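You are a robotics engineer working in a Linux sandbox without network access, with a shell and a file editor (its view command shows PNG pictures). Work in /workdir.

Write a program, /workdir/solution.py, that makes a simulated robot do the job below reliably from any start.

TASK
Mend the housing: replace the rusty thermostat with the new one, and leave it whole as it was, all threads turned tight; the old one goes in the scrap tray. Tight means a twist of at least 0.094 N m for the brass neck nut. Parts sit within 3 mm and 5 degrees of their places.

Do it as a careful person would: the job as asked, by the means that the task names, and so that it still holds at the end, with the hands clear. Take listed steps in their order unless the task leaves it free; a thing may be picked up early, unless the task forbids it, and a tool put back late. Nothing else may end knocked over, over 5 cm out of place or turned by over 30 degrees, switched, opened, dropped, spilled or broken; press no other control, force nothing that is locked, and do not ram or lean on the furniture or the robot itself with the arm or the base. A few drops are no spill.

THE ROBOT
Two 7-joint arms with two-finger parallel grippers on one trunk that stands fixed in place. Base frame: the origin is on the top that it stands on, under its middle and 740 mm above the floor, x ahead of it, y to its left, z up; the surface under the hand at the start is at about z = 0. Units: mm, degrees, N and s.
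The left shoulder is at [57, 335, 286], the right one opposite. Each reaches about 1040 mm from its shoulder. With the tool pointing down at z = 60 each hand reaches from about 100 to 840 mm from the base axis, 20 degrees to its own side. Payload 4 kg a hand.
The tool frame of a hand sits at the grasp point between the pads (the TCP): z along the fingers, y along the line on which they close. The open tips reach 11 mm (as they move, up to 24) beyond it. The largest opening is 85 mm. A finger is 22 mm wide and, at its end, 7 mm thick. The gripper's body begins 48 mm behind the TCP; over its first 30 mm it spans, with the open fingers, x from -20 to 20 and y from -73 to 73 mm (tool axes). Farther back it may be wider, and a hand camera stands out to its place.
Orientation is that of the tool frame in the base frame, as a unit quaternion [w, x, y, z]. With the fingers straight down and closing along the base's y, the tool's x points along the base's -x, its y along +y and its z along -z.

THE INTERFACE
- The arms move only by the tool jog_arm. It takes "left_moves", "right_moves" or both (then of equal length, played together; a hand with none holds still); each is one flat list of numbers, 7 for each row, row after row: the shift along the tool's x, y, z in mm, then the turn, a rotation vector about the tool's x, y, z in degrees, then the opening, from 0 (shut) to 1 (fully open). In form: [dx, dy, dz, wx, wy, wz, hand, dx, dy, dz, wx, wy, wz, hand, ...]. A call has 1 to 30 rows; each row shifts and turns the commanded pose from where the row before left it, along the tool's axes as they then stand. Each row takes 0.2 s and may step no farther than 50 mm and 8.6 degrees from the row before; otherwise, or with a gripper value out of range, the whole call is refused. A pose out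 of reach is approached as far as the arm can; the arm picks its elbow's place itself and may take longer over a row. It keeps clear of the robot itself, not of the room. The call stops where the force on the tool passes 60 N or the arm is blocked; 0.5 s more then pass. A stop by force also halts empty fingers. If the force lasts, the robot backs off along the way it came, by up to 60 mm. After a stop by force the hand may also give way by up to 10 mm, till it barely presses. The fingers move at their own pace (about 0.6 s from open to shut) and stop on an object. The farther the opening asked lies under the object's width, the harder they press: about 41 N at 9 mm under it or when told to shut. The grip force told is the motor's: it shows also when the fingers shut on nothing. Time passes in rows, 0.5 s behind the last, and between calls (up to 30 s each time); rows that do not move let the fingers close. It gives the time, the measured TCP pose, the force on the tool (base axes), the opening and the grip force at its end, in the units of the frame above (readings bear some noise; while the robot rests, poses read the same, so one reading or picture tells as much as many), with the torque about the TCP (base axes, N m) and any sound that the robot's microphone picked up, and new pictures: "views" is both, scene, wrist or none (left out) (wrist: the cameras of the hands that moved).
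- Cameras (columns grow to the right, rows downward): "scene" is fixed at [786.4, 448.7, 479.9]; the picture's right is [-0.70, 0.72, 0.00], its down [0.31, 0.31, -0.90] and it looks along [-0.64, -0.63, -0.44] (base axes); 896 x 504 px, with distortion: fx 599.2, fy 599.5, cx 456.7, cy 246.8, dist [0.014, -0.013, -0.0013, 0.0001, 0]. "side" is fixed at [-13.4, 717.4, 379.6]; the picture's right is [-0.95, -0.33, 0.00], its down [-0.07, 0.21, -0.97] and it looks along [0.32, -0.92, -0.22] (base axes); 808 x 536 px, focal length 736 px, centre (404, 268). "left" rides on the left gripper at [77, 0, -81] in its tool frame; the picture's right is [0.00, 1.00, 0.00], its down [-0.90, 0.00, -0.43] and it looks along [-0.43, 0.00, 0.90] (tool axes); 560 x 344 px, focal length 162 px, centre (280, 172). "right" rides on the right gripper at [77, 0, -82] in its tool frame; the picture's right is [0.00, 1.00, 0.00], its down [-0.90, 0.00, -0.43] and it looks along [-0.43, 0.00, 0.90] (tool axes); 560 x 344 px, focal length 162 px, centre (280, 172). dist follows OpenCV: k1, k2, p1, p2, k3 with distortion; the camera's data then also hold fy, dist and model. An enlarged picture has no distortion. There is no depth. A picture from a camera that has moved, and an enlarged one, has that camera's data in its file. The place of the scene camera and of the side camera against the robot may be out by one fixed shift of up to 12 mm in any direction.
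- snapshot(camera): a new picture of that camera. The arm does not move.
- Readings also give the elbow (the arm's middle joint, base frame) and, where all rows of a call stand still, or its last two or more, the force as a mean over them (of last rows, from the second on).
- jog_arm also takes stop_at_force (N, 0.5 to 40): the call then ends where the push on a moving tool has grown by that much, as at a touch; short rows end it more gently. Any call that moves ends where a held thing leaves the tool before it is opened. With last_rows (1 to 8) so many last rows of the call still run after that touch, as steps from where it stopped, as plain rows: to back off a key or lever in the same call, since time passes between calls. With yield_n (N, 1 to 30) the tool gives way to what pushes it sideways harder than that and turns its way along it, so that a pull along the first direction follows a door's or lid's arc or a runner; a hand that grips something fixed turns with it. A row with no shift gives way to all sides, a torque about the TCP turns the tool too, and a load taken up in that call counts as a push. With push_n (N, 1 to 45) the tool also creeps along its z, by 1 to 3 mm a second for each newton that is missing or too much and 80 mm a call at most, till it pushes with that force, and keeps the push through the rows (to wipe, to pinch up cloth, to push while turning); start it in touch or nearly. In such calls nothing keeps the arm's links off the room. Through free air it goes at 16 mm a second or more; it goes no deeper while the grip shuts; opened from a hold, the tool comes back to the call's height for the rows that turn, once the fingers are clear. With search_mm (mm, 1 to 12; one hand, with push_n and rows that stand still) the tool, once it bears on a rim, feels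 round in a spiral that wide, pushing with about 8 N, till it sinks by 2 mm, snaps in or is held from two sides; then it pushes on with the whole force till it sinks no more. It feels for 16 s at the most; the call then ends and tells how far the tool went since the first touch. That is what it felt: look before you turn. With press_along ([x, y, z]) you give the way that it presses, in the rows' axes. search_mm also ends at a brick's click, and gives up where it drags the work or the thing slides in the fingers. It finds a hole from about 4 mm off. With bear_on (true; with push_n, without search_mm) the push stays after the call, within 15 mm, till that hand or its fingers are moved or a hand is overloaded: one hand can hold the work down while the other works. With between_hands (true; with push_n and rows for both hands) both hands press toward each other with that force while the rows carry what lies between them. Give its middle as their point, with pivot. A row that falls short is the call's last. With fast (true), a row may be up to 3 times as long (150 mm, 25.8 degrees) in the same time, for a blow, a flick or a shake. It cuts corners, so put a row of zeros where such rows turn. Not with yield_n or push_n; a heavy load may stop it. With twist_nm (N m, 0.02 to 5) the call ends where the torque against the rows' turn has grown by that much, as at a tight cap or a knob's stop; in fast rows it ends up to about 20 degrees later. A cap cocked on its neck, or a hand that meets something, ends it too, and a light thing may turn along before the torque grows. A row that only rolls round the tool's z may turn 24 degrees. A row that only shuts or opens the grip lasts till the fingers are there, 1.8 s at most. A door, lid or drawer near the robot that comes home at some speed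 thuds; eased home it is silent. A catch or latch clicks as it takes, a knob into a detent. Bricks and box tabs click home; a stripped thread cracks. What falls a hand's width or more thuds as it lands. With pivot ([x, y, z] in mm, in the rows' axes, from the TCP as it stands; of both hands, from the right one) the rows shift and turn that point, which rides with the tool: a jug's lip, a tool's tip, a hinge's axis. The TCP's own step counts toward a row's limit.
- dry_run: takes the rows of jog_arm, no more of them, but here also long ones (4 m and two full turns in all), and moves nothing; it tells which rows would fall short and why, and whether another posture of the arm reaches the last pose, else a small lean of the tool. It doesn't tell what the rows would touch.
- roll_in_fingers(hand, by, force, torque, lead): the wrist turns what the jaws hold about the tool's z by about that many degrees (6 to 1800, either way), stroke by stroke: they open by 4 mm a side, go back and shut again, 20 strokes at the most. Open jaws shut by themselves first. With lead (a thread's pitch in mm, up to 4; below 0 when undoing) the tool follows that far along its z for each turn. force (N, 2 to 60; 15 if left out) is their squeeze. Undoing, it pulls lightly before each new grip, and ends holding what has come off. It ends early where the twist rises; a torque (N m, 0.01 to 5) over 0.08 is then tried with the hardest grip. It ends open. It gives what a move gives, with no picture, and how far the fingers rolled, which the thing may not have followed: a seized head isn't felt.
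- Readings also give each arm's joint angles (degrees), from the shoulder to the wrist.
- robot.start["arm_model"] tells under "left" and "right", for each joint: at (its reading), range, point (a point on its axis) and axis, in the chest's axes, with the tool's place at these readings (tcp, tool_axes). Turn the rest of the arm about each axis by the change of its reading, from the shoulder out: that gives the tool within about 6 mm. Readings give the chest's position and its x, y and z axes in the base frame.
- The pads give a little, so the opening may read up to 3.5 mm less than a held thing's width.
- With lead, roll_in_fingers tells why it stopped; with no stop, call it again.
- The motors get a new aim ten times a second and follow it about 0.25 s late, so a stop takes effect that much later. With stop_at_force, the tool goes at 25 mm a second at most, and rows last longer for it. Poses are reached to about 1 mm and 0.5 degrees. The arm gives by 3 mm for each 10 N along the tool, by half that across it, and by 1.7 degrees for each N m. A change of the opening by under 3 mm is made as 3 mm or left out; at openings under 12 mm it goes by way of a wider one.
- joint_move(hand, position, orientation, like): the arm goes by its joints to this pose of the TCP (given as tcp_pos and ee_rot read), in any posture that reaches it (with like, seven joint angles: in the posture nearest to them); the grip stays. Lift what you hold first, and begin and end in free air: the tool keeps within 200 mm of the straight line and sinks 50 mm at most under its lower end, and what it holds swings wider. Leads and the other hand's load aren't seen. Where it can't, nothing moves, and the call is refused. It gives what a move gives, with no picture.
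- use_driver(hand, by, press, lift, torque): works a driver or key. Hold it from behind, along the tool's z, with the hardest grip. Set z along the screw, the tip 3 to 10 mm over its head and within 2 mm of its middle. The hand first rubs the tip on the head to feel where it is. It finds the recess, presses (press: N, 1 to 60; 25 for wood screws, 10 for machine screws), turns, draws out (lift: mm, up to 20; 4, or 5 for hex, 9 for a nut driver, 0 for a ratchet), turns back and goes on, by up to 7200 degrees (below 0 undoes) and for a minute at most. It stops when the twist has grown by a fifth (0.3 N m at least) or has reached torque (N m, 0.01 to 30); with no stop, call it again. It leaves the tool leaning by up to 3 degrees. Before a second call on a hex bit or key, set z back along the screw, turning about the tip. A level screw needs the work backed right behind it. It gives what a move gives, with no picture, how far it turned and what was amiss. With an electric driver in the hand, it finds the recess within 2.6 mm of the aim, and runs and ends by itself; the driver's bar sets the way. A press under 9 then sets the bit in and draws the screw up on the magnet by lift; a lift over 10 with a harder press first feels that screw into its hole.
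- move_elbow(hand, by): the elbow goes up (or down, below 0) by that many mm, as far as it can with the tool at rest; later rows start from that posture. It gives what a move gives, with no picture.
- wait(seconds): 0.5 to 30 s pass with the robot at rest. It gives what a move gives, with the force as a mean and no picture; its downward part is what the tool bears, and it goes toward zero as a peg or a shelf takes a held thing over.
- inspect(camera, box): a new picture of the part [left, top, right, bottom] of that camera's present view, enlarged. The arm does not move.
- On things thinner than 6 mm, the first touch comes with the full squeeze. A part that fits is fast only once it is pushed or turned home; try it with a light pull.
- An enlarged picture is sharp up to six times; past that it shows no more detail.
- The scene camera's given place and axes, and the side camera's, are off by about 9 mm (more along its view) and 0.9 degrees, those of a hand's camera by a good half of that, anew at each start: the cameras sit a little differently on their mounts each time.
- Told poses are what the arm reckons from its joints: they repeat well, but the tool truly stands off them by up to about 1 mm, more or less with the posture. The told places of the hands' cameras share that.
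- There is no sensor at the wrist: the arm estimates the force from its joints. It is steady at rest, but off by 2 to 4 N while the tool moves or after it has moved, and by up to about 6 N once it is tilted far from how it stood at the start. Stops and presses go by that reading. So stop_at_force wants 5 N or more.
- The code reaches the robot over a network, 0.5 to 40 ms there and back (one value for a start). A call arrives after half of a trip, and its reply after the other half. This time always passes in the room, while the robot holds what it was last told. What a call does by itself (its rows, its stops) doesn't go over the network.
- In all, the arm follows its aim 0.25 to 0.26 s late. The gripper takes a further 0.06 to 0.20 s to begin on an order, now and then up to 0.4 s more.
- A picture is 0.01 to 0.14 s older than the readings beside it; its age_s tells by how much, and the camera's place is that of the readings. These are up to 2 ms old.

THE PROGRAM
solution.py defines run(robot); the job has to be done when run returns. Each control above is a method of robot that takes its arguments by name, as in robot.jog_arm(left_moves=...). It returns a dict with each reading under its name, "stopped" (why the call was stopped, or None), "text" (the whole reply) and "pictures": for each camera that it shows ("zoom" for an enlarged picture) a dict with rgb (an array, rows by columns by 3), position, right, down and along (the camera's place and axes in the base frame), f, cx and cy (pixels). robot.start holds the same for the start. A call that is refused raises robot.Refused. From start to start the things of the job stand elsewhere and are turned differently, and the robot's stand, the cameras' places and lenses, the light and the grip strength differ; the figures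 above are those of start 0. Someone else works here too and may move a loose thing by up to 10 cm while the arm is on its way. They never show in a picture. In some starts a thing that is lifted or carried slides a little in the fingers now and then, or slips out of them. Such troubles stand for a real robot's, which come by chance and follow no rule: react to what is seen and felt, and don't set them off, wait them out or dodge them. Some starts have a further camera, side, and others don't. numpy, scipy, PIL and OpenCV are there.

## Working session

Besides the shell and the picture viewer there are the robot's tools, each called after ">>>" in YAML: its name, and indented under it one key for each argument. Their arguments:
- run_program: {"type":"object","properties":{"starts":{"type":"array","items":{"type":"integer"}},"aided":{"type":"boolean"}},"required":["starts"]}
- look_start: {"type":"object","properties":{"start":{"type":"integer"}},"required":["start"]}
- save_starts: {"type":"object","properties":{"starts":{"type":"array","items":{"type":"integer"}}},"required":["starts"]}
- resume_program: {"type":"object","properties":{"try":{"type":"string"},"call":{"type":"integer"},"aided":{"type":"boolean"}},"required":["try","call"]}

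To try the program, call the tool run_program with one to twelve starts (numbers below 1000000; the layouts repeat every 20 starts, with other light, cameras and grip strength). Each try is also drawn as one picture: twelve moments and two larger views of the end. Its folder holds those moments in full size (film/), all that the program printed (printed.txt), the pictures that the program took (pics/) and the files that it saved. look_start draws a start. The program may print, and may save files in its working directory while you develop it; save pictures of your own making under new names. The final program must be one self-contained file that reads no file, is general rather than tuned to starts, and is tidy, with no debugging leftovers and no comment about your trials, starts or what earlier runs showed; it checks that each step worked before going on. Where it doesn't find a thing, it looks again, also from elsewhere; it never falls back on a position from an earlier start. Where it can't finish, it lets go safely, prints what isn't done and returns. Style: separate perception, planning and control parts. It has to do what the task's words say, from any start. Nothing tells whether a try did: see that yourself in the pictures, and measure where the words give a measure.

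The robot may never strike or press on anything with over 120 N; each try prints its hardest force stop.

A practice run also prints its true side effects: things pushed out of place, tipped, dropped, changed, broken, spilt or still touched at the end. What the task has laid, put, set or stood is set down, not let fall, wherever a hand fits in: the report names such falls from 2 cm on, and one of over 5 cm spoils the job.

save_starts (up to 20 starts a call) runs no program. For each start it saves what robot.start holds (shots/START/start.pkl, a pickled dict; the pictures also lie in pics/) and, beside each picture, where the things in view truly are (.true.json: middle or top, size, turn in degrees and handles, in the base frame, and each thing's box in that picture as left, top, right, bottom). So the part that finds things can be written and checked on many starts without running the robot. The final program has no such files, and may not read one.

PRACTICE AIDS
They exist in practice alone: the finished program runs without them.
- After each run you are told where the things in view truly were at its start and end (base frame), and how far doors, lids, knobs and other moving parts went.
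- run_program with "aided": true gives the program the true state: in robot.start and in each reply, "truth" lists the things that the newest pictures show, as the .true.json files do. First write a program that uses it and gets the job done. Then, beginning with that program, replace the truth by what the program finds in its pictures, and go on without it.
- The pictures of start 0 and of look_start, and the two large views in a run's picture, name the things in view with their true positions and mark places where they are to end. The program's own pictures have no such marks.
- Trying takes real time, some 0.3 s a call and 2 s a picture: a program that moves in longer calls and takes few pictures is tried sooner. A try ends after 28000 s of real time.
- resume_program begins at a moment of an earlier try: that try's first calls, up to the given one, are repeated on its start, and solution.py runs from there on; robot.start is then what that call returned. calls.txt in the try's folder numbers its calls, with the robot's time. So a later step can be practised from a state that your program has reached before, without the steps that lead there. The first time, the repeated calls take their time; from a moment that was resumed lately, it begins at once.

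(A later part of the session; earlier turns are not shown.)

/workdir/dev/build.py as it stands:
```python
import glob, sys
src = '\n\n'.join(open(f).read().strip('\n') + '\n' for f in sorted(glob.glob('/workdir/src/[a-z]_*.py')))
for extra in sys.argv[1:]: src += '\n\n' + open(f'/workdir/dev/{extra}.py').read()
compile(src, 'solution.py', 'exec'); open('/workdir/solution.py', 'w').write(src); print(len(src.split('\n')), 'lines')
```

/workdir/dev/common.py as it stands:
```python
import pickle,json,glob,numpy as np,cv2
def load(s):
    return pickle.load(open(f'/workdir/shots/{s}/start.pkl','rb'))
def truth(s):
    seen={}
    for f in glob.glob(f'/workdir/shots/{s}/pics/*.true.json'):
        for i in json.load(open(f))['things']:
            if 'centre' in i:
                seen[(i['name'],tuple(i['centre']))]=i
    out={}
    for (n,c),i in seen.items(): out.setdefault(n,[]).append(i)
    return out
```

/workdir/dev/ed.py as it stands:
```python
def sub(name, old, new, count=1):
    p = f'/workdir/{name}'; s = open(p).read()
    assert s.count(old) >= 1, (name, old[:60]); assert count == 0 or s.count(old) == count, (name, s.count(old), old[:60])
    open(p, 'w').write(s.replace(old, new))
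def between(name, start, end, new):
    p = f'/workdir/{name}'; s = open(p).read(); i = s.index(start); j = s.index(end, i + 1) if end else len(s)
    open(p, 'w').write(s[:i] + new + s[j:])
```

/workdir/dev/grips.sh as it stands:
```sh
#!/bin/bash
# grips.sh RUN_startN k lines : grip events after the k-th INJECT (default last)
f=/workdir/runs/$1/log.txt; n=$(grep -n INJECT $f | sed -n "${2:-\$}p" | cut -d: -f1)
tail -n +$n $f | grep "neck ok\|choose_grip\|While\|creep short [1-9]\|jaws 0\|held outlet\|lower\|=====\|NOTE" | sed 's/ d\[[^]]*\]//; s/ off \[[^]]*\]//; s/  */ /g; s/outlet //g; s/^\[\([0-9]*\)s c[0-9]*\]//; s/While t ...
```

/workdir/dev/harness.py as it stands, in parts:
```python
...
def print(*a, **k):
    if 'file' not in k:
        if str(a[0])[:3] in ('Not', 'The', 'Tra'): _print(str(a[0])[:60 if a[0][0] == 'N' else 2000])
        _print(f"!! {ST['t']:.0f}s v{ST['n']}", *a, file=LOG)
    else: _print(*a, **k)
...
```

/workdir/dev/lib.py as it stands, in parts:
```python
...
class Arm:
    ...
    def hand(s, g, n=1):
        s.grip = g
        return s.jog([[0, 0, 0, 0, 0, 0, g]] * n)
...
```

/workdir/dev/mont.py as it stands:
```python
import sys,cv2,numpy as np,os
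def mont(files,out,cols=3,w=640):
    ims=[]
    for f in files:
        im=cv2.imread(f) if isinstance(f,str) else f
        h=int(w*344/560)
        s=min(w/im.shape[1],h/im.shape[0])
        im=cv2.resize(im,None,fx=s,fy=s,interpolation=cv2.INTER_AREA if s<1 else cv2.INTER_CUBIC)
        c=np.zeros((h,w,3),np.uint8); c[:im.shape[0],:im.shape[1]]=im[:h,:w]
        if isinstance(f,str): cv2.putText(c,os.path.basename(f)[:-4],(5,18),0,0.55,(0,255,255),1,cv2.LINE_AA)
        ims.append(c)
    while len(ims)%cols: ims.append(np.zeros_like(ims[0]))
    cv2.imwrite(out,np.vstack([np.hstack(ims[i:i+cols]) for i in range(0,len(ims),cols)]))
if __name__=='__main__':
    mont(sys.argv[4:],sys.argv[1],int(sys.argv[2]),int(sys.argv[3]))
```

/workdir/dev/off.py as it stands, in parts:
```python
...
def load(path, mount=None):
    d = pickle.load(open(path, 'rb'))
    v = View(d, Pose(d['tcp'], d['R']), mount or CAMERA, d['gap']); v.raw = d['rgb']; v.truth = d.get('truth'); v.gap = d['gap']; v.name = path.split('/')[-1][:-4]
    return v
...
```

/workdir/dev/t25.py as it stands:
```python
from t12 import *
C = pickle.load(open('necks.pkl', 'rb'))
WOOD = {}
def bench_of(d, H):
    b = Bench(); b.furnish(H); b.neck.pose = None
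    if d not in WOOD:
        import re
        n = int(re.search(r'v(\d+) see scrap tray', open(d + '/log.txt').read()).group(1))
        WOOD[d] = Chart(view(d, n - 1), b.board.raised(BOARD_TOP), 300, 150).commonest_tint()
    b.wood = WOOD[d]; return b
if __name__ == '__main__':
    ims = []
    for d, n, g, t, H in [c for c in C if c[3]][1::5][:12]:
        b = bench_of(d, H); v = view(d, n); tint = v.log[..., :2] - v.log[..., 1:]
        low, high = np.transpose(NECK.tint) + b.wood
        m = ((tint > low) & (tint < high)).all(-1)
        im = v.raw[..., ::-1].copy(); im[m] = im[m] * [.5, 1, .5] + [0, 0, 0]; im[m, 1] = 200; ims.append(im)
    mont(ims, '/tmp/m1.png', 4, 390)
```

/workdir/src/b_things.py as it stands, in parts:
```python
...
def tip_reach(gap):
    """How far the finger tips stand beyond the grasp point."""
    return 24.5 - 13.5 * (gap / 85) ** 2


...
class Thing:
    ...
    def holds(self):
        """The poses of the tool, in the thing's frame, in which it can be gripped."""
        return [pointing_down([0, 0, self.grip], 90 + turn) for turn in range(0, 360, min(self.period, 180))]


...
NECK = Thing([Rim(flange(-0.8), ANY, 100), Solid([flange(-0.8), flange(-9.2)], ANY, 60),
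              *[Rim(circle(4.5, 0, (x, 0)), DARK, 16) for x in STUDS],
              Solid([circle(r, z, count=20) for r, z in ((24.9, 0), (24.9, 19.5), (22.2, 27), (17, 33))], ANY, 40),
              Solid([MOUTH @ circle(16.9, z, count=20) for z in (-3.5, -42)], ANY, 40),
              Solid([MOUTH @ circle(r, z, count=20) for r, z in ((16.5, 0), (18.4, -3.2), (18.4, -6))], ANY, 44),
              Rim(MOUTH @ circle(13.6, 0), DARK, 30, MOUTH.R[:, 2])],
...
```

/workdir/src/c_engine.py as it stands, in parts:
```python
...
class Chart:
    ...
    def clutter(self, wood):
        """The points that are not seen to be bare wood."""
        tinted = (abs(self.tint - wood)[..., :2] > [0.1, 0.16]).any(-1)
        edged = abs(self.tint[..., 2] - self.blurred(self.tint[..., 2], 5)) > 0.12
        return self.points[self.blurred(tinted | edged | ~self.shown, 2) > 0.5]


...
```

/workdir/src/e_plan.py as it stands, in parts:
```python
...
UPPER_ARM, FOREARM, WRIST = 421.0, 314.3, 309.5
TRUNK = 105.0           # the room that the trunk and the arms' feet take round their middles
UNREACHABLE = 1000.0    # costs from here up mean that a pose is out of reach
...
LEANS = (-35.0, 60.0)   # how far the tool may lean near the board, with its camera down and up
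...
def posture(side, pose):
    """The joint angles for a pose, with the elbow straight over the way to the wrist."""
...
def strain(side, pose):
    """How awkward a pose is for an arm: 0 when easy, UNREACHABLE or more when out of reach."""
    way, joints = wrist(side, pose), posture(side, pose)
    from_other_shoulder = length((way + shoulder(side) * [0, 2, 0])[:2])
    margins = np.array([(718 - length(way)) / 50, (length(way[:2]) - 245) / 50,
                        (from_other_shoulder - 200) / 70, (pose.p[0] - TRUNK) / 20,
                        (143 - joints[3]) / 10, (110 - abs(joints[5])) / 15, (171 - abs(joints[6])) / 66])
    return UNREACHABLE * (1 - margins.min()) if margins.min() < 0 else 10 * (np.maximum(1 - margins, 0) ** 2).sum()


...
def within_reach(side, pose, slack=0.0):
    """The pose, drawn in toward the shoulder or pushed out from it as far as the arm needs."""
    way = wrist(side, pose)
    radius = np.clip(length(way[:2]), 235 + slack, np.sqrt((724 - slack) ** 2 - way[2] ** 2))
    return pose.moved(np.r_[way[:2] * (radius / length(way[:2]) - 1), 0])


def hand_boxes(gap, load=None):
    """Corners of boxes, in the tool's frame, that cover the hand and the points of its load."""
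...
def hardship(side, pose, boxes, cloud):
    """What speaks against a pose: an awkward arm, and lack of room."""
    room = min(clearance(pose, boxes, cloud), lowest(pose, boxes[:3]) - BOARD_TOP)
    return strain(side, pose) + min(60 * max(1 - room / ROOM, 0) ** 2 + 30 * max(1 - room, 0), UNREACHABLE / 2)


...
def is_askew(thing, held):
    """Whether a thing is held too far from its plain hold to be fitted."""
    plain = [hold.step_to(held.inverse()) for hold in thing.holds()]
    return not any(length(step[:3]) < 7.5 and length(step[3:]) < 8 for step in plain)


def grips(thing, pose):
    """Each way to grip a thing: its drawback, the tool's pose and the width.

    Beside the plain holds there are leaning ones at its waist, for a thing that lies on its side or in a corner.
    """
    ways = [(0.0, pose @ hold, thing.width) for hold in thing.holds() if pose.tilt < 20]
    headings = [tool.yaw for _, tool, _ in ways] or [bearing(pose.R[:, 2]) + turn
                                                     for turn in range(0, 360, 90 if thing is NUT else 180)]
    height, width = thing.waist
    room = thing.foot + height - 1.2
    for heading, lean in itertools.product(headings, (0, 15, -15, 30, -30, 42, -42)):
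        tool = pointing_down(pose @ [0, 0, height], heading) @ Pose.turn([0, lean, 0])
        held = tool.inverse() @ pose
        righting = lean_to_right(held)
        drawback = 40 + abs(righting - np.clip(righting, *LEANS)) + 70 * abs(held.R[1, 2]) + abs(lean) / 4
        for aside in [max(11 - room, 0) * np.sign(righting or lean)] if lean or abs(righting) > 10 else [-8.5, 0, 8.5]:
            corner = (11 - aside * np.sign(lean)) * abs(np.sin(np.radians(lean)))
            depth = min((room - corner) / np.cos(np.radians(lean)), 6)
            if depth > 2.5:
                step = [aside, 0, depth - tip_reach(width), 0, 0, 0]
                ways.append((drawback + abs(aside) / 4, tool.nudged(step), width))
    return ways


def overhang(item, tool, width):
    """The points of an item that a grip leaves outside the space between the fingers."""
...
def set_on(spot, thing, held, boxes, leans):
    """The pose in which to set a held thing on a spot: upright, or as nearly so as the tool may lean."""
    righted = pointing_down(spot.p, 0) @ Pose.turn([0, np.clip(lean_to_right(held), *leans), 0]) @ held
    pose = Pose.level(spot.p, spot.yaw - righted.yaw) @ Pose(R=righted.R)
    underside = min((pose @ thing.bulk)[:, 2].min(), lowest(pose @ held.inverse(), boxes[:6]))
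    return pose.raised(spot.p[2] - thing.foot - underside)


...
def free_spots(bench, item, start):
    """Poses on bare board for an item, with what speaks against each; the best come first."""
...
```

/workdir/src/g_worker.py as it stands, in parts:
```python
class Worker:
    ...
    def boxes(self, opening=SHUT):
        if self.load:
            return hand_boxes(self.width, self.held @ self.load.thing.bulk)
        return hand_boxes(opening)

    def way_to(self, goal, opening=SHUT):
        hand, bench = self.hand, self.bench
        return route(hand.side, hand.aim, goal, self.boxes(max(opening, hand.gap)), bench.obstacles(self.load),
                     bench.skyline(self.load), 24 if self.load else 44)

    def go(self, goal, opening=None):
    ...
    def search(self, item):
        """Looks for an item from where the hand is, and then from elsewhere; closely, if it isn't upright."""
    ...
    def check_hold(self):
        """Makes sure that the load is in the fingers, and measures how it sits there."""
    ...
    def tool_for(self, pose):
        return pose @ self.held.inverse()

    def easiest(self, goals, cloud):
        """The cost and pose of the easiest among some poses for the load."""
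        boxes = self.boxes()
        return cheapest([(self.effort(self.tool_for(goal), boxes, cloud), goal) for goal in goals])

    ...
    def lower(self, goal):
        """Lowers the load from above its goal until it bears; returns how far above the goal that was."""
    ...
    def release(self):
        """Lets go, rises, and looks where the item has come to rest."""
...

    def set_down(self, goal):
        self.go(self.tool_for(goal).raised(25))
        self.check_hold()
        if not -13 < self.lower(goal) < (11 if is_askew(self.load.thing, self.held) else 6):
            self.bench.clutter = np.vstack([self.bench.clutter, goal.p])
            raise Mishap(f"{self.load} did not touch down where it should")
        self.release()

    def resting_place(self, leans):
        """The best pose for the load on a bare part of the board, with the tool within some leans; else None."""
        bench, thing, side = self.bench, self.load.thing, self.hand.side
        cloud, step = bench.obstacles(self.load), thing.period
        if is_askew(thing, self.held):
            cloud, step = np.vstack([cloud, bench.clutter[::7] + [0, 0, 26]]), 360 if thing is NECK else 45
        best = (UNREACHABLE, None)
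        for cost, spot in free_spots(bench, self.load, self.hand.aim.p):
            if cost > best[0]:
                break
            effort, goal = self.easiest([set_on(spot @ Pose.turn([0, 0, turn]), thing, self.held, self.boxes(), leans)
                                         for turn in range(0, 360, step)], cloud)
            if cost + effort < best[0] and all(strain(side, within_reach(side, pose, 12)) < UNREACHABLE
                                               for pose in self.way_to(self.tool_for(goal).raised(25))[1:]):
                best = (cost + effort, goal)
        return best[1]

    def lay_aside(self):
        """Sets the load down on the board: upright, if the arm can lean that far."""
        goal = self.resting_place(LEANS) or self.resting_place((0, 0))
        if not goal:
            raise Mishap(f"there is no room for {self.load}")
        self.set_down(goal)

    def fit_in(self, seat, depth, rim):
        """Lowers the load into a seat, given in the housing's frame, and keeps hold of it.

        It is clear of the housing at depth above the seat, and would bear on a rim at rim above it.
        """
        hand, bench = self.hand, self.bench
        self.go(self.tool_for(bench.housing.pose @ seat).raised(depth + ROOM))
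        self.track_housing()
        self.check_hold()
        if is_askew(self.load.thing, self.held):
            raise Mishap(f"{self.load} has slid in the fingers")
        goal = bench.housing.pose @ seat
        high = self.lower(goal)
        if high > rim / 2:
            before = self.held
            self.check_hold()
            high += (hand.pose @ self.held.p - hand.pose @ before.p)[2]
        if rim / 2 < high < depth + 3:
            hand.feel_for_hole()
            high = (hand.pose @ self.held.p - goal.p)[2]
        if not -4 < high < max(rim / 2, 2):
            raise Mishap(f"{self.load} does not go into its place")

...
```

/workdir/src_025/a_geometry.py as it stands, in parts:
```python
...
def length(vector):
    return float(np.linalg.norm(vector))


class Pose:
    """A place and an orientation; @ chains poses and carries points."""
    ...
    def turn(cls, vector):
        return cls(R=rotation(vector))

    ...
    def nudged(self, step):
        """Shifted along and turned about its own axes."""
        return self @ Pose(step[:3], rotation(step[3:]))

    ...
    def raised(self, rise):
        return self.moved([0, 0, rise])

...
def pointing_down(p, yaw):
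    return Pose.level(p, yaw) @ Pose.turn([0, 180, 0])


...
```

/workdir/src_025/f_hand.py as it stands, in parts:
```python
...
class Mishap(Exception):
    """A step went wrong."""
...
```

```bash
cd /workdir && for s in 613 622; do echo "== $s"; dev/grips.sh 026_start$s 1 60 150 | tail -n +1 | head -5 >/dev/null; done; dev/grips.sh 026_start613 1 50 150; echo ======; dev/grips.sh 026_start622 '$' 30 150
```

```text
== 613
== 622
!! 341s v28 : slip
 v31 see neck ok q0.62 [215 20 66] yaw -90 tilt 1 err [-91 9 46] -16 tt 102
 v41 see neck ok q0.63 [215 20 66] yaw -90 tilt 1 err [-92 10 46] -16 tt 102
 v47 fallen neck ok q0.64 [277 -1 59. ] yaw 42 tilt 101 err [-1. -0 0] 116 tt 102
 CG left d51 [302 7 66. ] yaw -159 lean 42 width 49
 v49 see neck ok q0.68 [277 -1 59] yaw 43 tilt 101 err [-0 -0 0] 117 tt 102
 CG left d51 [302 7 66] yaw -159 lean 42 width 49
 jaws 0 gap 48 force 22.7
 v51 held neck ok q0.73 [277 -1 90. ] yaw 43 tilt 101 err [ 0 -0 1] 118 tt 102
 NOTE ["left hand out of reach, approached as far as the arm can: row 29 (row 29: the arm would meet the robot's body; short by 4 mm and 2 degrees)"]
 NOTE ["left hand out of reach, approached as far as the arm can: row 5 (row 5: the arm would meet the robot's body; short by 4 mm and 0 degrees)"]
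!! 441s v51 : the left hand did not get where it was sent
 NOTE ["left hand out of reach, approached as far as the arm can: row 2 (row 2: the arm would meet the robot's body; short by 3 mm and 0 degrees)"]
!! 467s v51 : the left hand did not get where it was sent
 NOTE ["left hand out of reach, approached as far as the arm can: row 4 (row 4: the arm would meet the robot's body; short by 10 mm and 0 degrees)"]
!! 490s v51 : the left hand did not get where it was sent
 NOTE ["left hand out of reach, approached as far as the arm can: row 3 (row 3: the arm would meet the robot's body; short by 4 mm and 0 degrees)"]
!! 517s v51 : the left hand did not get where it was sent
 NOTE ["left hand out of reach, approached as far as the arm can: row 1 (row 1: the arm would meet the robot's body; short by 3 mm and 0 degrees)"]
!! 540s v51 : the left hand did not get where it was sent
 NOTE ["left hand out of reach, approached as far as the arm can: row 3 (row 3: the arm would meet the robot's body; short by 4 mm and 0 degrees)"]
!! 564s v51 : the left hand did not get where it was sent
 NOTE ["left hand out of reach, approached as far as the arm can: row 1 (row 1: the arm would meet the robot's body; short by 6 mm and 0 degrees)"]
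!! 588s v51 : the left hand did not get where it was sent
 NOTE ["left hand out of reach, approached as far as the arm can: row 2 (row 2: the arm would meet the robot's body; short by 12 mm and 0 degrees)"]
!! 612s v51 : the left hand did not get where it was sent
 NOTE ["left hand out of reach, approached as far as the arm can: row 2 (row 2: the arm would meet the robot's body; short by 12 mm and 0 degrees)"]
!! 637s v51 : the left hand did not get where it was sent
 ===== get the hand clear
 NOTE ['heard: thud']
!! 659s v51 : slip
======
!! 715s v99 : slip
 v116 fallen neck ok q0.85 [314 98. 56] yaw -130 tilt 120 err [ 0 0 -0] -149 tt 121
 CG left d69 [316. 73 57] yaw 93 lean 42 width 49
 v118 see neck ok q0.76 [314 97 56] yaw -129 tilt 120 err [ 0 0 -0] -148 tt 121
 CG left d69 [315 73 57] yaw 93 lean 42 width 49
 creep short 36 l [317 49 84] yaw 93 lean 42 gap 68 j [ 54 54 -13 82 24 86 10]
!! 797s v119 : the hand met something on its way to the neck
 CG left d78 [315 75 59] yaw 93 lean 30 width 49
 v121 see neck ok q0.78 [314 97 56] yaw -130 tilt 120 err [ 0 0 -0] -149 tt 121
 CG left d78 [315 75 59] yaw 93 lean 30 width 49
 creep short 29 l [317 60 84] yaw 93 lean 30 gap 68 j [ 48 45 -16 94 25 72 11]
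!! 832s v122 : the hand met something on its way to the neck
 CG left d90 [315 78 60] yaw 93 lean 15 width 49
 v124 see neck ok q0.81 [314 98 56] yaw -129 tilt 120 err [ 0 1. -0] -147 tt 121
 CG left d89 [315 79 60] yaw 93 lean 15 width 49
 creep short 42 l [316 67 101] yaw 92 lean 15 gap 67 j [ 42 34 -16 106 20 56 17]
!! 866s v125 : the hand met something on its way to the neck
 CG left d69 [315 73 57] yaw 93 lean 42 width 49
 v127 see neck ok q0.81 [323 99 56. ] yaw -137 tilt 120 err [-0 0 -0] -146 tt 120
 CG left d69 [320 75 57] yaw 83 lean 42 width 49
 creep short 36 l [318 51. 84] yaw 83 lean 42 gap 68 j [ 53 54 -19 86 33 85 11]
!! 901s v128 : the hand met something on its way to the neck
 CG left d100 [321 84 60] yaw 83 lean 0 width 49
 v130 see neck ok q0.79 [323 99 56] yaw -137 tilt 120 err [-0 0 -0] -146 tt 120
 CG left d78 [320 77 59] yaw 83 lean 30 width 49
 creep short 29 l [320 63. 84] yaw 83 lean 30 gap 68 j [60 43 1 98 18 66 26]
!! 937s v131 : the hand met something on its way to the neck
 CG left d103 [320 77 59] yaw -97 lean 30 width 49
 v133 see neck ok q0.79 [323 99 56. ] yaw -138 tilt 120 err [ 0 0 -0] -147 tt 120
 CG left d94 [320 75 57] yaw -98 lean 42 width 49
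```

```bash
cd /workdir && cat dev/off.py | head -30; cat > dev/t32.py <<'E'
import re,glob,sys
from off import *
rows=[]
for f in sorted(glob.glob('../runs/02[2356]_start*/log.txt')):
    bad=False
    for l in open(f):
        if "meet the robot's body" in l: bad=True; continue
        m=re.search(r'(go|creep short \S+) ([lr]) \[([^]]*)\] yaw (\S+) lean (\S+) .* j \[([^]]*)\]',l)
        if m:
            p=np.array(m[3].split(),float); yaw,lean=float(m[4]),float(m[5]); j=np.array(m[6].split(),float)
            side='left' if m[2]=='l' else 'right'
            best=None
            for s in (1,-1):
                t=pointing_down(p,yaw)@Pose.turn([0,s*lean,0]); e=np.abs(np.array(posture(side,t))-j)[[1,3]].sum()+abs(posture(side,t)[0]-j[0])*.3
                if best is None or e<best[0]: best=(e,t,s)
            w=best[1]@[0,0,-WRIST]
            rows.append((bad,side,w,lean*best[2],p,j,f[8:21])); bad=False
print(len(rows))
for r in rows:
    if r[0]: print('BAD',r[1],r[2].round(),r[3],r[4].round(),r[5],r[6])
ok=[r for r in rows if not r[0] and abs(r[3])>10]
ok.sort(key=lambda r:r[2][0])
for r in ok[:14]: print('ok',r[1],r[2].round(),r[3],r[4].round(),r[5],r[6])
ok=[r for r in rows if not r[0] and abs(r[3])<=10]
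ok.sort(key=lambda r:r[2][0])
for r in ok[:5]: print('ok',r[1],r[2].round(),r[3],r[4].round(),r[5],r[6])
E
cd dev && OMP_NUM_THREADS=1 python t32.py | cut -c1-170 | awk '!s[substr($0,1,22)]++' | head -50; cd ..; python dev/mont.py dev/m.png 2 560 runs/026_start622/o118.jpg runs/026_start622/o119.jpg
```

```text
import sys, pickle, glob
sys.path.insert(0, '/workdir/dev')
for f_ in sorted(glob.glob('/workdir/src/[a-f]_*.py')): exec(compile(open(f_).read(), f_, 'exec'))
from mont import mont
from common import truth
np.set_printoptions(precision=2, suppress=True, linewidth=220)
def load(path, mount=None):
    d = pickle.load(open(path, 'rb'))
    v = View(d, Pose(d['tcp'], d['R']), mount or CAMERA, d['gap']); v.raw = d['rgb']; v.truth = d.get('truth'); v.gap = d['gap']; v.name = path.split('/')[-1][:-4]
    return v
def tr(view, name): return [t for t in view.truth if name in t['name'] and 'centre' in t]
def draw(view, items=(), up=2, text=''):
    im = view.raw[..., ::-1].copy(); im[view.clear == 0] = im[view.clear == 0] * 0.8 + [40, 0, 40]
    im = cv2.resize(im, None, fx=up, fy=up, interpolation=cv2.INTER_CUBIC)
    for thing, pose in items:
        t = Trace(thing, pose, view); near = max(.35, 1 / t.scale); f, w = t.seek(near)
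        for u, vis, a, b in zip((t.pixels + .5) * up - .5, t.visible, f, w):
            if np.abs(u).max() < 1e4 and vis: cv2.circle(im, tuple(np.round(u * 16).astype(int)), 24, (0, 255, 0) if b > .5 and abs(a) < near * t.scale else (0, 0, 255), -1, cv2.LINE_AA, 4)
    cv2.putText(im, view.name + ' ' + text, (5, 28), 0, 0.9, (0, 255, 255), 2, cv2.LINE_AA)
    return im
def rectify(view, pose, half, res):
    hx, hy = (half, half) if np.isscalar(half) else half
    X, Y = np.meshgrid(np.arange(-hx, hx + 1e-6, res), -np.arange(-hy, hy + 1e-6, res))
    return view.read(view.raw, view.project(pose @ np.stack([X, Y, 0 * X], -1)))[..., ::-1]
def show(p): return f'{p.p} yaw {p.yaw:.2f} tilt {p.tilt:.2f}'
7046
BAD left [ -1. -29. 350.] 57.0 [ 201. -192.  181.] [ 117.   35.   24.  122.  101.   35. -155.] 026_start601/
BAD left [ -6. -20. 353.] 60.0 [ 193. -200.  198.] [ 107.   33.    9.  123.  106.   46. -154.] 026_start601/
BAD left [-33. -70. 351.] 54.0 [ 194. -175.  169.] [ 104.   37.    2.  113.   79.   53. -142.] 026_start608/
BAD left [-49. -72. 315.] 54.0 [ 180. -173.  133.] [  64.   73.  -74.  111.  108.  116. -145.] 026_start613/
ok left [ 25.  58. 190.] 60.0 [266. -59.  35.] [  61.   78.  -48.  135.  119.  112. -175.] 023_start419/
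ok left [ 25.  57. 216.] 60.0 [267. -58.  62.] [  63.   71.  -47.  136.  115.  107. -175.] 023_start419/
ok left [  45. -155.  318.] -35.0 [ 222. -161.   64.] [92. 47.  0. 98. 51. 48. 50.] 022_start317/
ok left [  45. -156.  293.] -35.0 [ 222. -161.   39.] [93. 49.  2. 99. 52. 45. 48.] 022_start317/
ok left [ 52.  10. 228.] 60.0 [ 223. -196.   73.] [ 90.  53.  -2. 130. -40. -64.   0.] 022_start115/
ok left [ 52.   9. 194.] 60.0 [ 223. -197.   40.] [ 90.  59.  -2. 128. -39. -67.  -3.] 022_start115/
ok left [102. -39. 203.] 61.0 [372. -40.  53.] [  79.   57.   -5.  120.   96.   65. -175.] 026_start637/
ok left [ 103. -184.  352.] 30.0 [217. -79.  84.] [  96.   46.   18.   92.   13.   62. -132.] 022_start317/
ok left [103. -40. 234.] 60.0 [371. -40.  79.] [  93.   52.   13.  121.   90.   49. -172.] 026_start637/
ok left [ 104. -184.  352.] 30.0 [217. -79.  84.] [  96.   46.   18.   92.   13.   62. -132.] 022_start317/
ok left [ 104. -185.  352.] 30.0 [217. -79.  84.] [  99.   47.   23.   92.    9.   61. -129.] 022_start317/
ok left [ 76.  85. 451.] 0.0 [ 76.  85. 141.] [ 60.  10. -29. 135.   8.  37.  57.] 023_start405/
ok left [ 77.  86. 450.] 0.0 [ 77.  86. 141.] [ 62.  10. -27. 135.   7.  37. 148.] 023_start405/
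ok right [132.  83. 450.] 0.0 [132.  83. 141.] [ 63.  29. -24. 105.  14.  49. 115.] 026_start609/
ok left [134.  97. 450.] 0.0 [134.  97. 141.] [ 42.  10. -33. 135.   9.  37.  73.] 025_start609/[ WARN:0@0.010] global loadsave.cpp:275 findDecoder imread_('runs/026_start622/o119.jpg'): can't open/read file: check file path/integrity
Traceback (most recent call last):
  File "/workdir/dev/mont.py", line 15, in <module>
    mont(sys.argv[4:],sys.argv[1],int(sys.argv[2]),int(sys.argv[3]))
    ~~~~^^^^^^^^^^^^^^^^^^^^^^^^^^^^^^^^^^^^^^^^^^^^^^^^^^^^^^^^^^^^
  File "/workdir/dev/mont.py", line 7, in mont
    s=min(w/im.shape[1],h/im.shape[0])
            ^^^^^^^^
AttributeError: 'NoneType' object has no attribute 'shape'
```

View /workdir/dev/m.png

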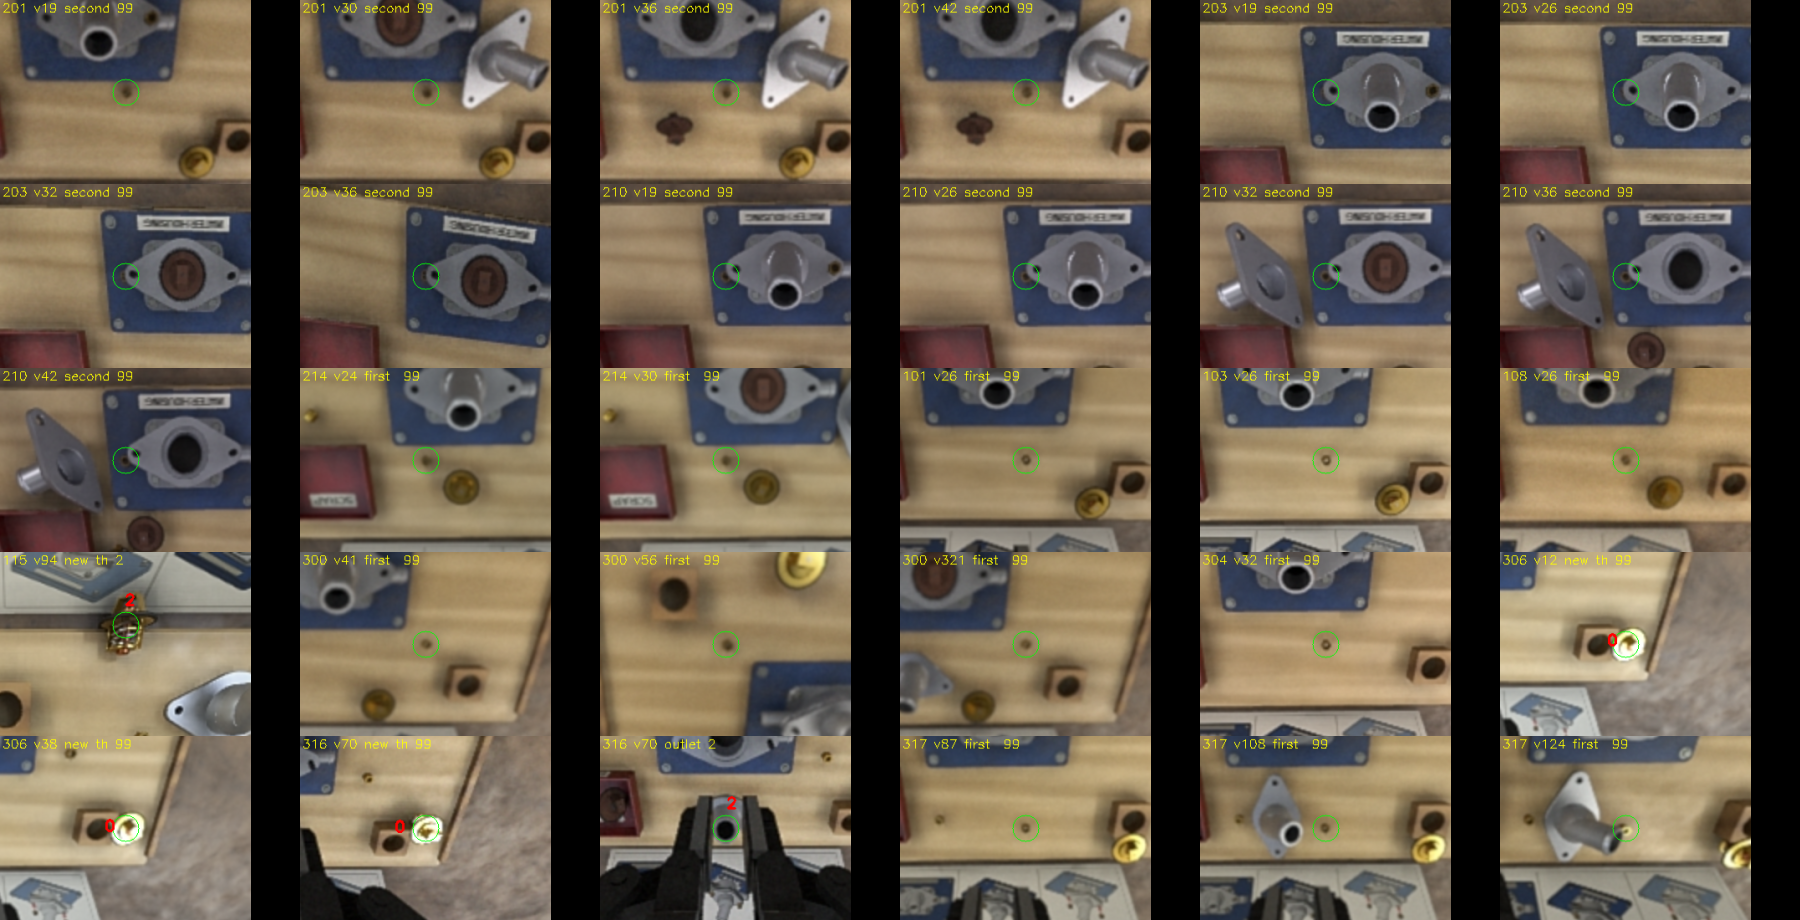

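```bash
cd /workdir && ls runs/026_start622/o1[12]*.jpg | tr '\n' ' '; python dev/mont.py dev/m.png 2 560 runs/026_start622/o116.jpg runs/026_start622/o117.jpg runs/026_start622/o118.jpg runs/026_start622/o121.jpg; cat dev/t31.py
```

```text
runs/026_start622/o110.jpg runs/026_start622/o111.jpg runs/026_start622/o112.jpg runs/026_start622/o113.jpg runs/026_start622/o114.jpg runs/026_start622/o115.jpg runs/026_start622/o116.jpg runs/026_start622/o117.jpg runs/026_start622/o118.jpg runs/026_start622/o121.jpg runs/026_start622/o124.jpg runs/026_start622/o127.jpg from t25 import *
exec(open('/workdir/src/g_worker.py').read())
TRUE = pickle.load(open('neck_true.pkl', 'rb')); class_ = type('R', (), {})
done = set()
for d, n, g, t, H in C:
    if not t: continue
    key = (d, tuple(t['centre']), t['tilt'])
    if key in done: continue
    done.add(key); r = class_(); r.start = pickle.load(open(f'/workdir/shots/{int(d[-3:]) % 20}/start.pkl', 'rb')); r.start.setdefault('stopped', None)
    w = Worker(r); b = w.bench; b.furnish(H); b.tray.pose = b.board @ Pose([205, 50, 12]); nuts = iter(b.nuts)
    for x in b.nuts: x.pose = None
    for x in raw(d, n)['truth']:
        if x['name'] == 'new thermostat': b.new.pose = Pose.level(x['centre'], x['yaw'])
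        if 'nut' in x['name']: next(nuts).pose = Pose.level(x['centre'], x['yaw'])
    b.neck.pose = Pose(*TRUE[key][:2])
    try:
        dr, tool, width, hand = w.choose_grip(b.neck, None, w.hands); bx = hand_boxes(width + NECK.spare); held = tool.inverse() @ b.neck.pose
        print(d[-3:], t['tilt'], hand.side[0], f'd{dr:.0f} lean {180 - tool.tilt:.0f} righting {lean_to_right(held):.0f} room {clearance(tool, bx, b.obstacles(b.neck)):.0f} own {clearance(tool, bx, overhang(b.neck, tool, width)):.0f} strain {strain(hand.side, tool):.0f} {strain(hand.side, hovering(b.neck, tool)):.0f}')
    except Mishap as m: print(d[-3:], t['tilt'], m)
```

View /workdir/dev/m.png

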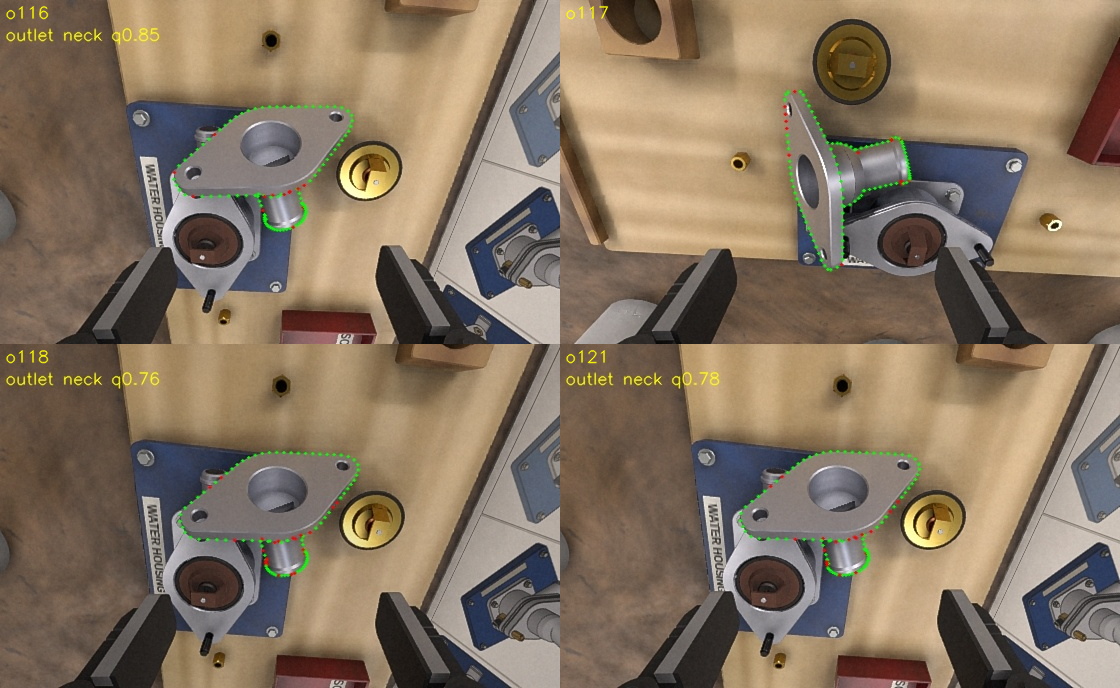

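```bash
cd /workdir && cp -r src src_026 && cat > /tmp/e.py <<'E'
import sys; sys.path.insert(0,'dev')
from ed import *
sub('src/e_plan.py','''                        (from_other_shoulder - 200) / 70, (pose.p[0] - TRUNK) / 20,
''','''                        (from_other_shoulder - 200) / 70, (pose.p[0] - TRUNK) / 20, way[0] / 45,
''')
sub('src/e_plan.py','''def grips(thing, pose):
''','''def flange_pinches(pose):
    """The tool's poses in which it takes a lying neck's flange from above, by its two faces."""
    down = pose.R @ np.r_[-pose.R[2, :2], 0] / length(pose.R[2, :2])
    tools = [Pose(pose @ [0, 0, -NECK.foot / 2], np.c_[np.cross(across, down), across, down])
             for across in (pose.R[:, 2], -pose.R[:, 2])]
    return [tool.nudged([0, 0, -27 - tip_reach(NECK.foot), 0, 0, 0]) for tool in tools]


def grips(thing, pose):
''')
sub('src/e_plan.py','''                ways.append((drawback + abs(aside) / 4, tool.nudged(step), width))
    return ways
''','''                ways.append((drawback + abs(aside) / 4, tool.nudged(step), width))
    if thing is NECK and pose.tilt > 60:
        ways += [(130.0, tool, NECK.foot) for tool in flange_pinches(pose)]
    return ways
''')
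between('src/g_worker.py','    def set_down(self, goal):','    def fit_in(','''    def set_down(self, goal):
        self.go(self.tool_for(goal).raised(25))
        self.check_hold()
        if not -13 < self.lower(goal) < (11 if is_askew(self.load.thing, self.held) else 6):
            raise Mishap(f"{self.load} did not touch down where it should")
        self.release()

    def can_carry_to(self, goal):
        """Whether the way to a pose of the load is in reach, or at least no worse than its beginning."""
        way = self.way_to(self.tool_for(goal).raised(25))
        strains = [strain(self.hand.side, within_reach(self.hand.side, pose, 12)) for pose in way]
        return max(strains) < max(UNREACHABLE, 1.2 * strains[0])

    def resting_place(self, leans):
        """The best pose for the load on bare board, where it can be gripped again, within some leans; else None."""
        bench, thing = self.bench, self.load.thing
        obstacles = bench.obstacles(self.load)
        cloud, step = obstacles, thing.period
        if is_askew(thing, self.held):
            cloud, step = np.vstack([cloud, bench.clutter[::7] + [0, 0, 26]]), 360 if thing is NECK else 45
        best = (UNREACHABLE, None)
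        for cost, spot in free_spots(bench, self.load, self.hand.aim.p):
            if cost > best[0]:
                break
            cost += min(hardship(self.hand.side, spot @ hold, hand_boxes(thing.opening), obstacles)
                        for hold in thing.holds())
            if cost < best[0]:
                effort, goal = self.easiest([set_on(spot @ Pose.turn([0, 0, turn]), thing, self.held, self.boxes(),
                                                    leans) for turn in range(0, 360, step)], cloud)
                if cost + effort < best[0] and self.can_carry_to(goal):
                    best = (cost + effort, goal)
        return best[1]

    def lay_aside(self):
        """Sets the load down on the board: upright, if the arm can lean that far.  A spot that fails is shunned."""
        bench, goal = self.bench, self.resting_place(LEANS) or self.resting_place((0, 0))
        if not goal:
            raise Mishap(f"there is no room for {self.load}")
        bench.clutter = np.vstack([bench.clutter, goal.p])
        self.set_down(goal)
        bench.clutter = bench.clutter[:-1]

''')
E
cat dev/ed.py; python /tmp/e.py && sed -n '/def set_down/,/def fit_in/p' src/g_worker.py | tail -15; awk 'length>120' src/*; cd dev; OMP_NUM_THREADS=1 python t31.py | tail -70 | cut -c1-90
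```

```text
def sub(name, old, new, count=1):
    p = f'/workdir/{name}'; s = open(p).read()
    assert s.count(old) >= 1, (name, old[:60]); assert count == 0 or s.count(old) == count, (name, s.count(old), old[:60])
    open(p, 'w').write(s.replace(old, new))
def between(name, start, end, new):
    p = f'/workdir/{name}'; s = open(p).read(); i = s.index(start); j = s.index(end, i + 1) if end else len(s)
    open(p, 'w').write(s[:i] + new + s[j:])
                                                    leans) for turn in range(0, 360, step)], cloud)
                if cost + effort < best[0] and self.can_carry_to(goal):
                    best = (cost + effort, goal)
        return best[1]

    def lay_aside(self):
        """Sets the load down on the board: upright, if the arm can lean that far.  A spot that fails is shunned."""
        bench, goal = self.bench, self.resting_place(LEANS) or self.resting_place((0, 0))
        if not goal:
            raise Mishap(f"there is no room for {self.load}")
        bench.clutter = np.vstack([bench.clutter, goal.p])
        self.set_down(goal)
        bench.clutter = bench.clutter[:-1]

    def fit_in(self, seat, depth, rim):
400 121 l d95 lean 42 righting -80 room 29 own 4 strain 0 0
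404 89 l d48 lean 30 righting 60 room 15 own 8 strain 0 0
405 19 l d0 lean 19 righting -0 room 7 own 19 strain 0 0
405 18 l d0 lean 18 righting -0 room 6 own 19 strain 0 0
405 13 l d0 lean 13 righting -0 room 26 own 19 strain 0 0
409 88 l d48 lean 30 righting 58 room 10 own 10 strain 0 0
419 121 r d91 lean 15 righting 107 room 17 own -8 strain 1 6
600 88 l d56 lean 15 righting 73 room 10 own 8 strain 0 0
601 101 l d58 lean 30 righting 71 room 18 own 7 strain 0 0
602 7 l d0 lean 7 righting -0 room 28 own 19 strain 0 0
602 101 l d51 lean 42 righting 57 room 8 own 10 strain 0 0
604 101 l d51 lean 42 righting 60 room 9 own 8 strain 0 1
605 89 l d58 lean 15 righting 74 room 33 own 6 strain 3 5
605 88 l d48 lean 30 righting 58 room 36 own 10 strain 11 13
605 98 l d55 lean 30 righting 67 room 32 own 8 strain 4 0
605 89 l d48 lean 30 righting 59 room 30 own 8 strain 10 10
606 101 l d59 lean 30 righting 72 room 29 own 7 strain 0 0
608 10 l d0 lean 10 righting -0 room 34 own 19 strain 3 3
608 101 l d57 lean 30 righting 70 room 27 own 8 strain 0 0
608 89 l d57 lean 15 righting 74 room 18 own 6 strain 0 0
609 89 l d48 lean 30 righting 59 room 15 own 8 strain 0 0
610 89 l d130 lean 1 righting 0 room 37 own 7 strain 0 0
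613 90 l d48 lean 30 righting 60 room 21 own 8 strain 0 0
615 102 l d58 lean 30 righting 70 room 26 own 7 strain 0 0
615 89 l d48 lean 30 righting 59 room 6 own 8 strain 0 0
619 19 l d0 lean 19 righting -0 room 6 own 19 strain 0 0
619 139 r d130 lean 49 righting 0 room 51 own 8 strain 0 0
```

```bash
cd /workdir
python dev/build.py harness inject necks && cd dev && OMP_NUM_THREADS=1 python t22.py | tail -8 | cut -c1-150
```

```text
1918 lines
12 | out l d0 room 9 str 0 | rus l d0 room 7 str 0 | new l d0 room 15 str 7
13 | out l d0 room 9 str 0 | rus l d0 room 7 str 0 | new l d0 room 51 str 1
14 | out l d0 room 9 str 0 | rus l d0 room 7 str 0 | new l d0 room 45 str 0
15 | out l d0 room 9 str 0 | rus l d0 room 7 str 0 | new l d0 room 16 str 7
16 | out l d0 room 9 str 1 | rus l d0 room 7 str 1 | new l d0 room 10 str 0
17 | out l d0 room 9 str 0 | rus l d0 room 7 str 0 | new l d0 room 7 str 4
18 | out l d0 room 9 str 0 | rus l d0 room 7 str 0 | new l d0 room 22 str 0
19 | out l d0 room 9 str 0 | rus l d0 room 7 str 0 | new l d0 room 38 str 0
```

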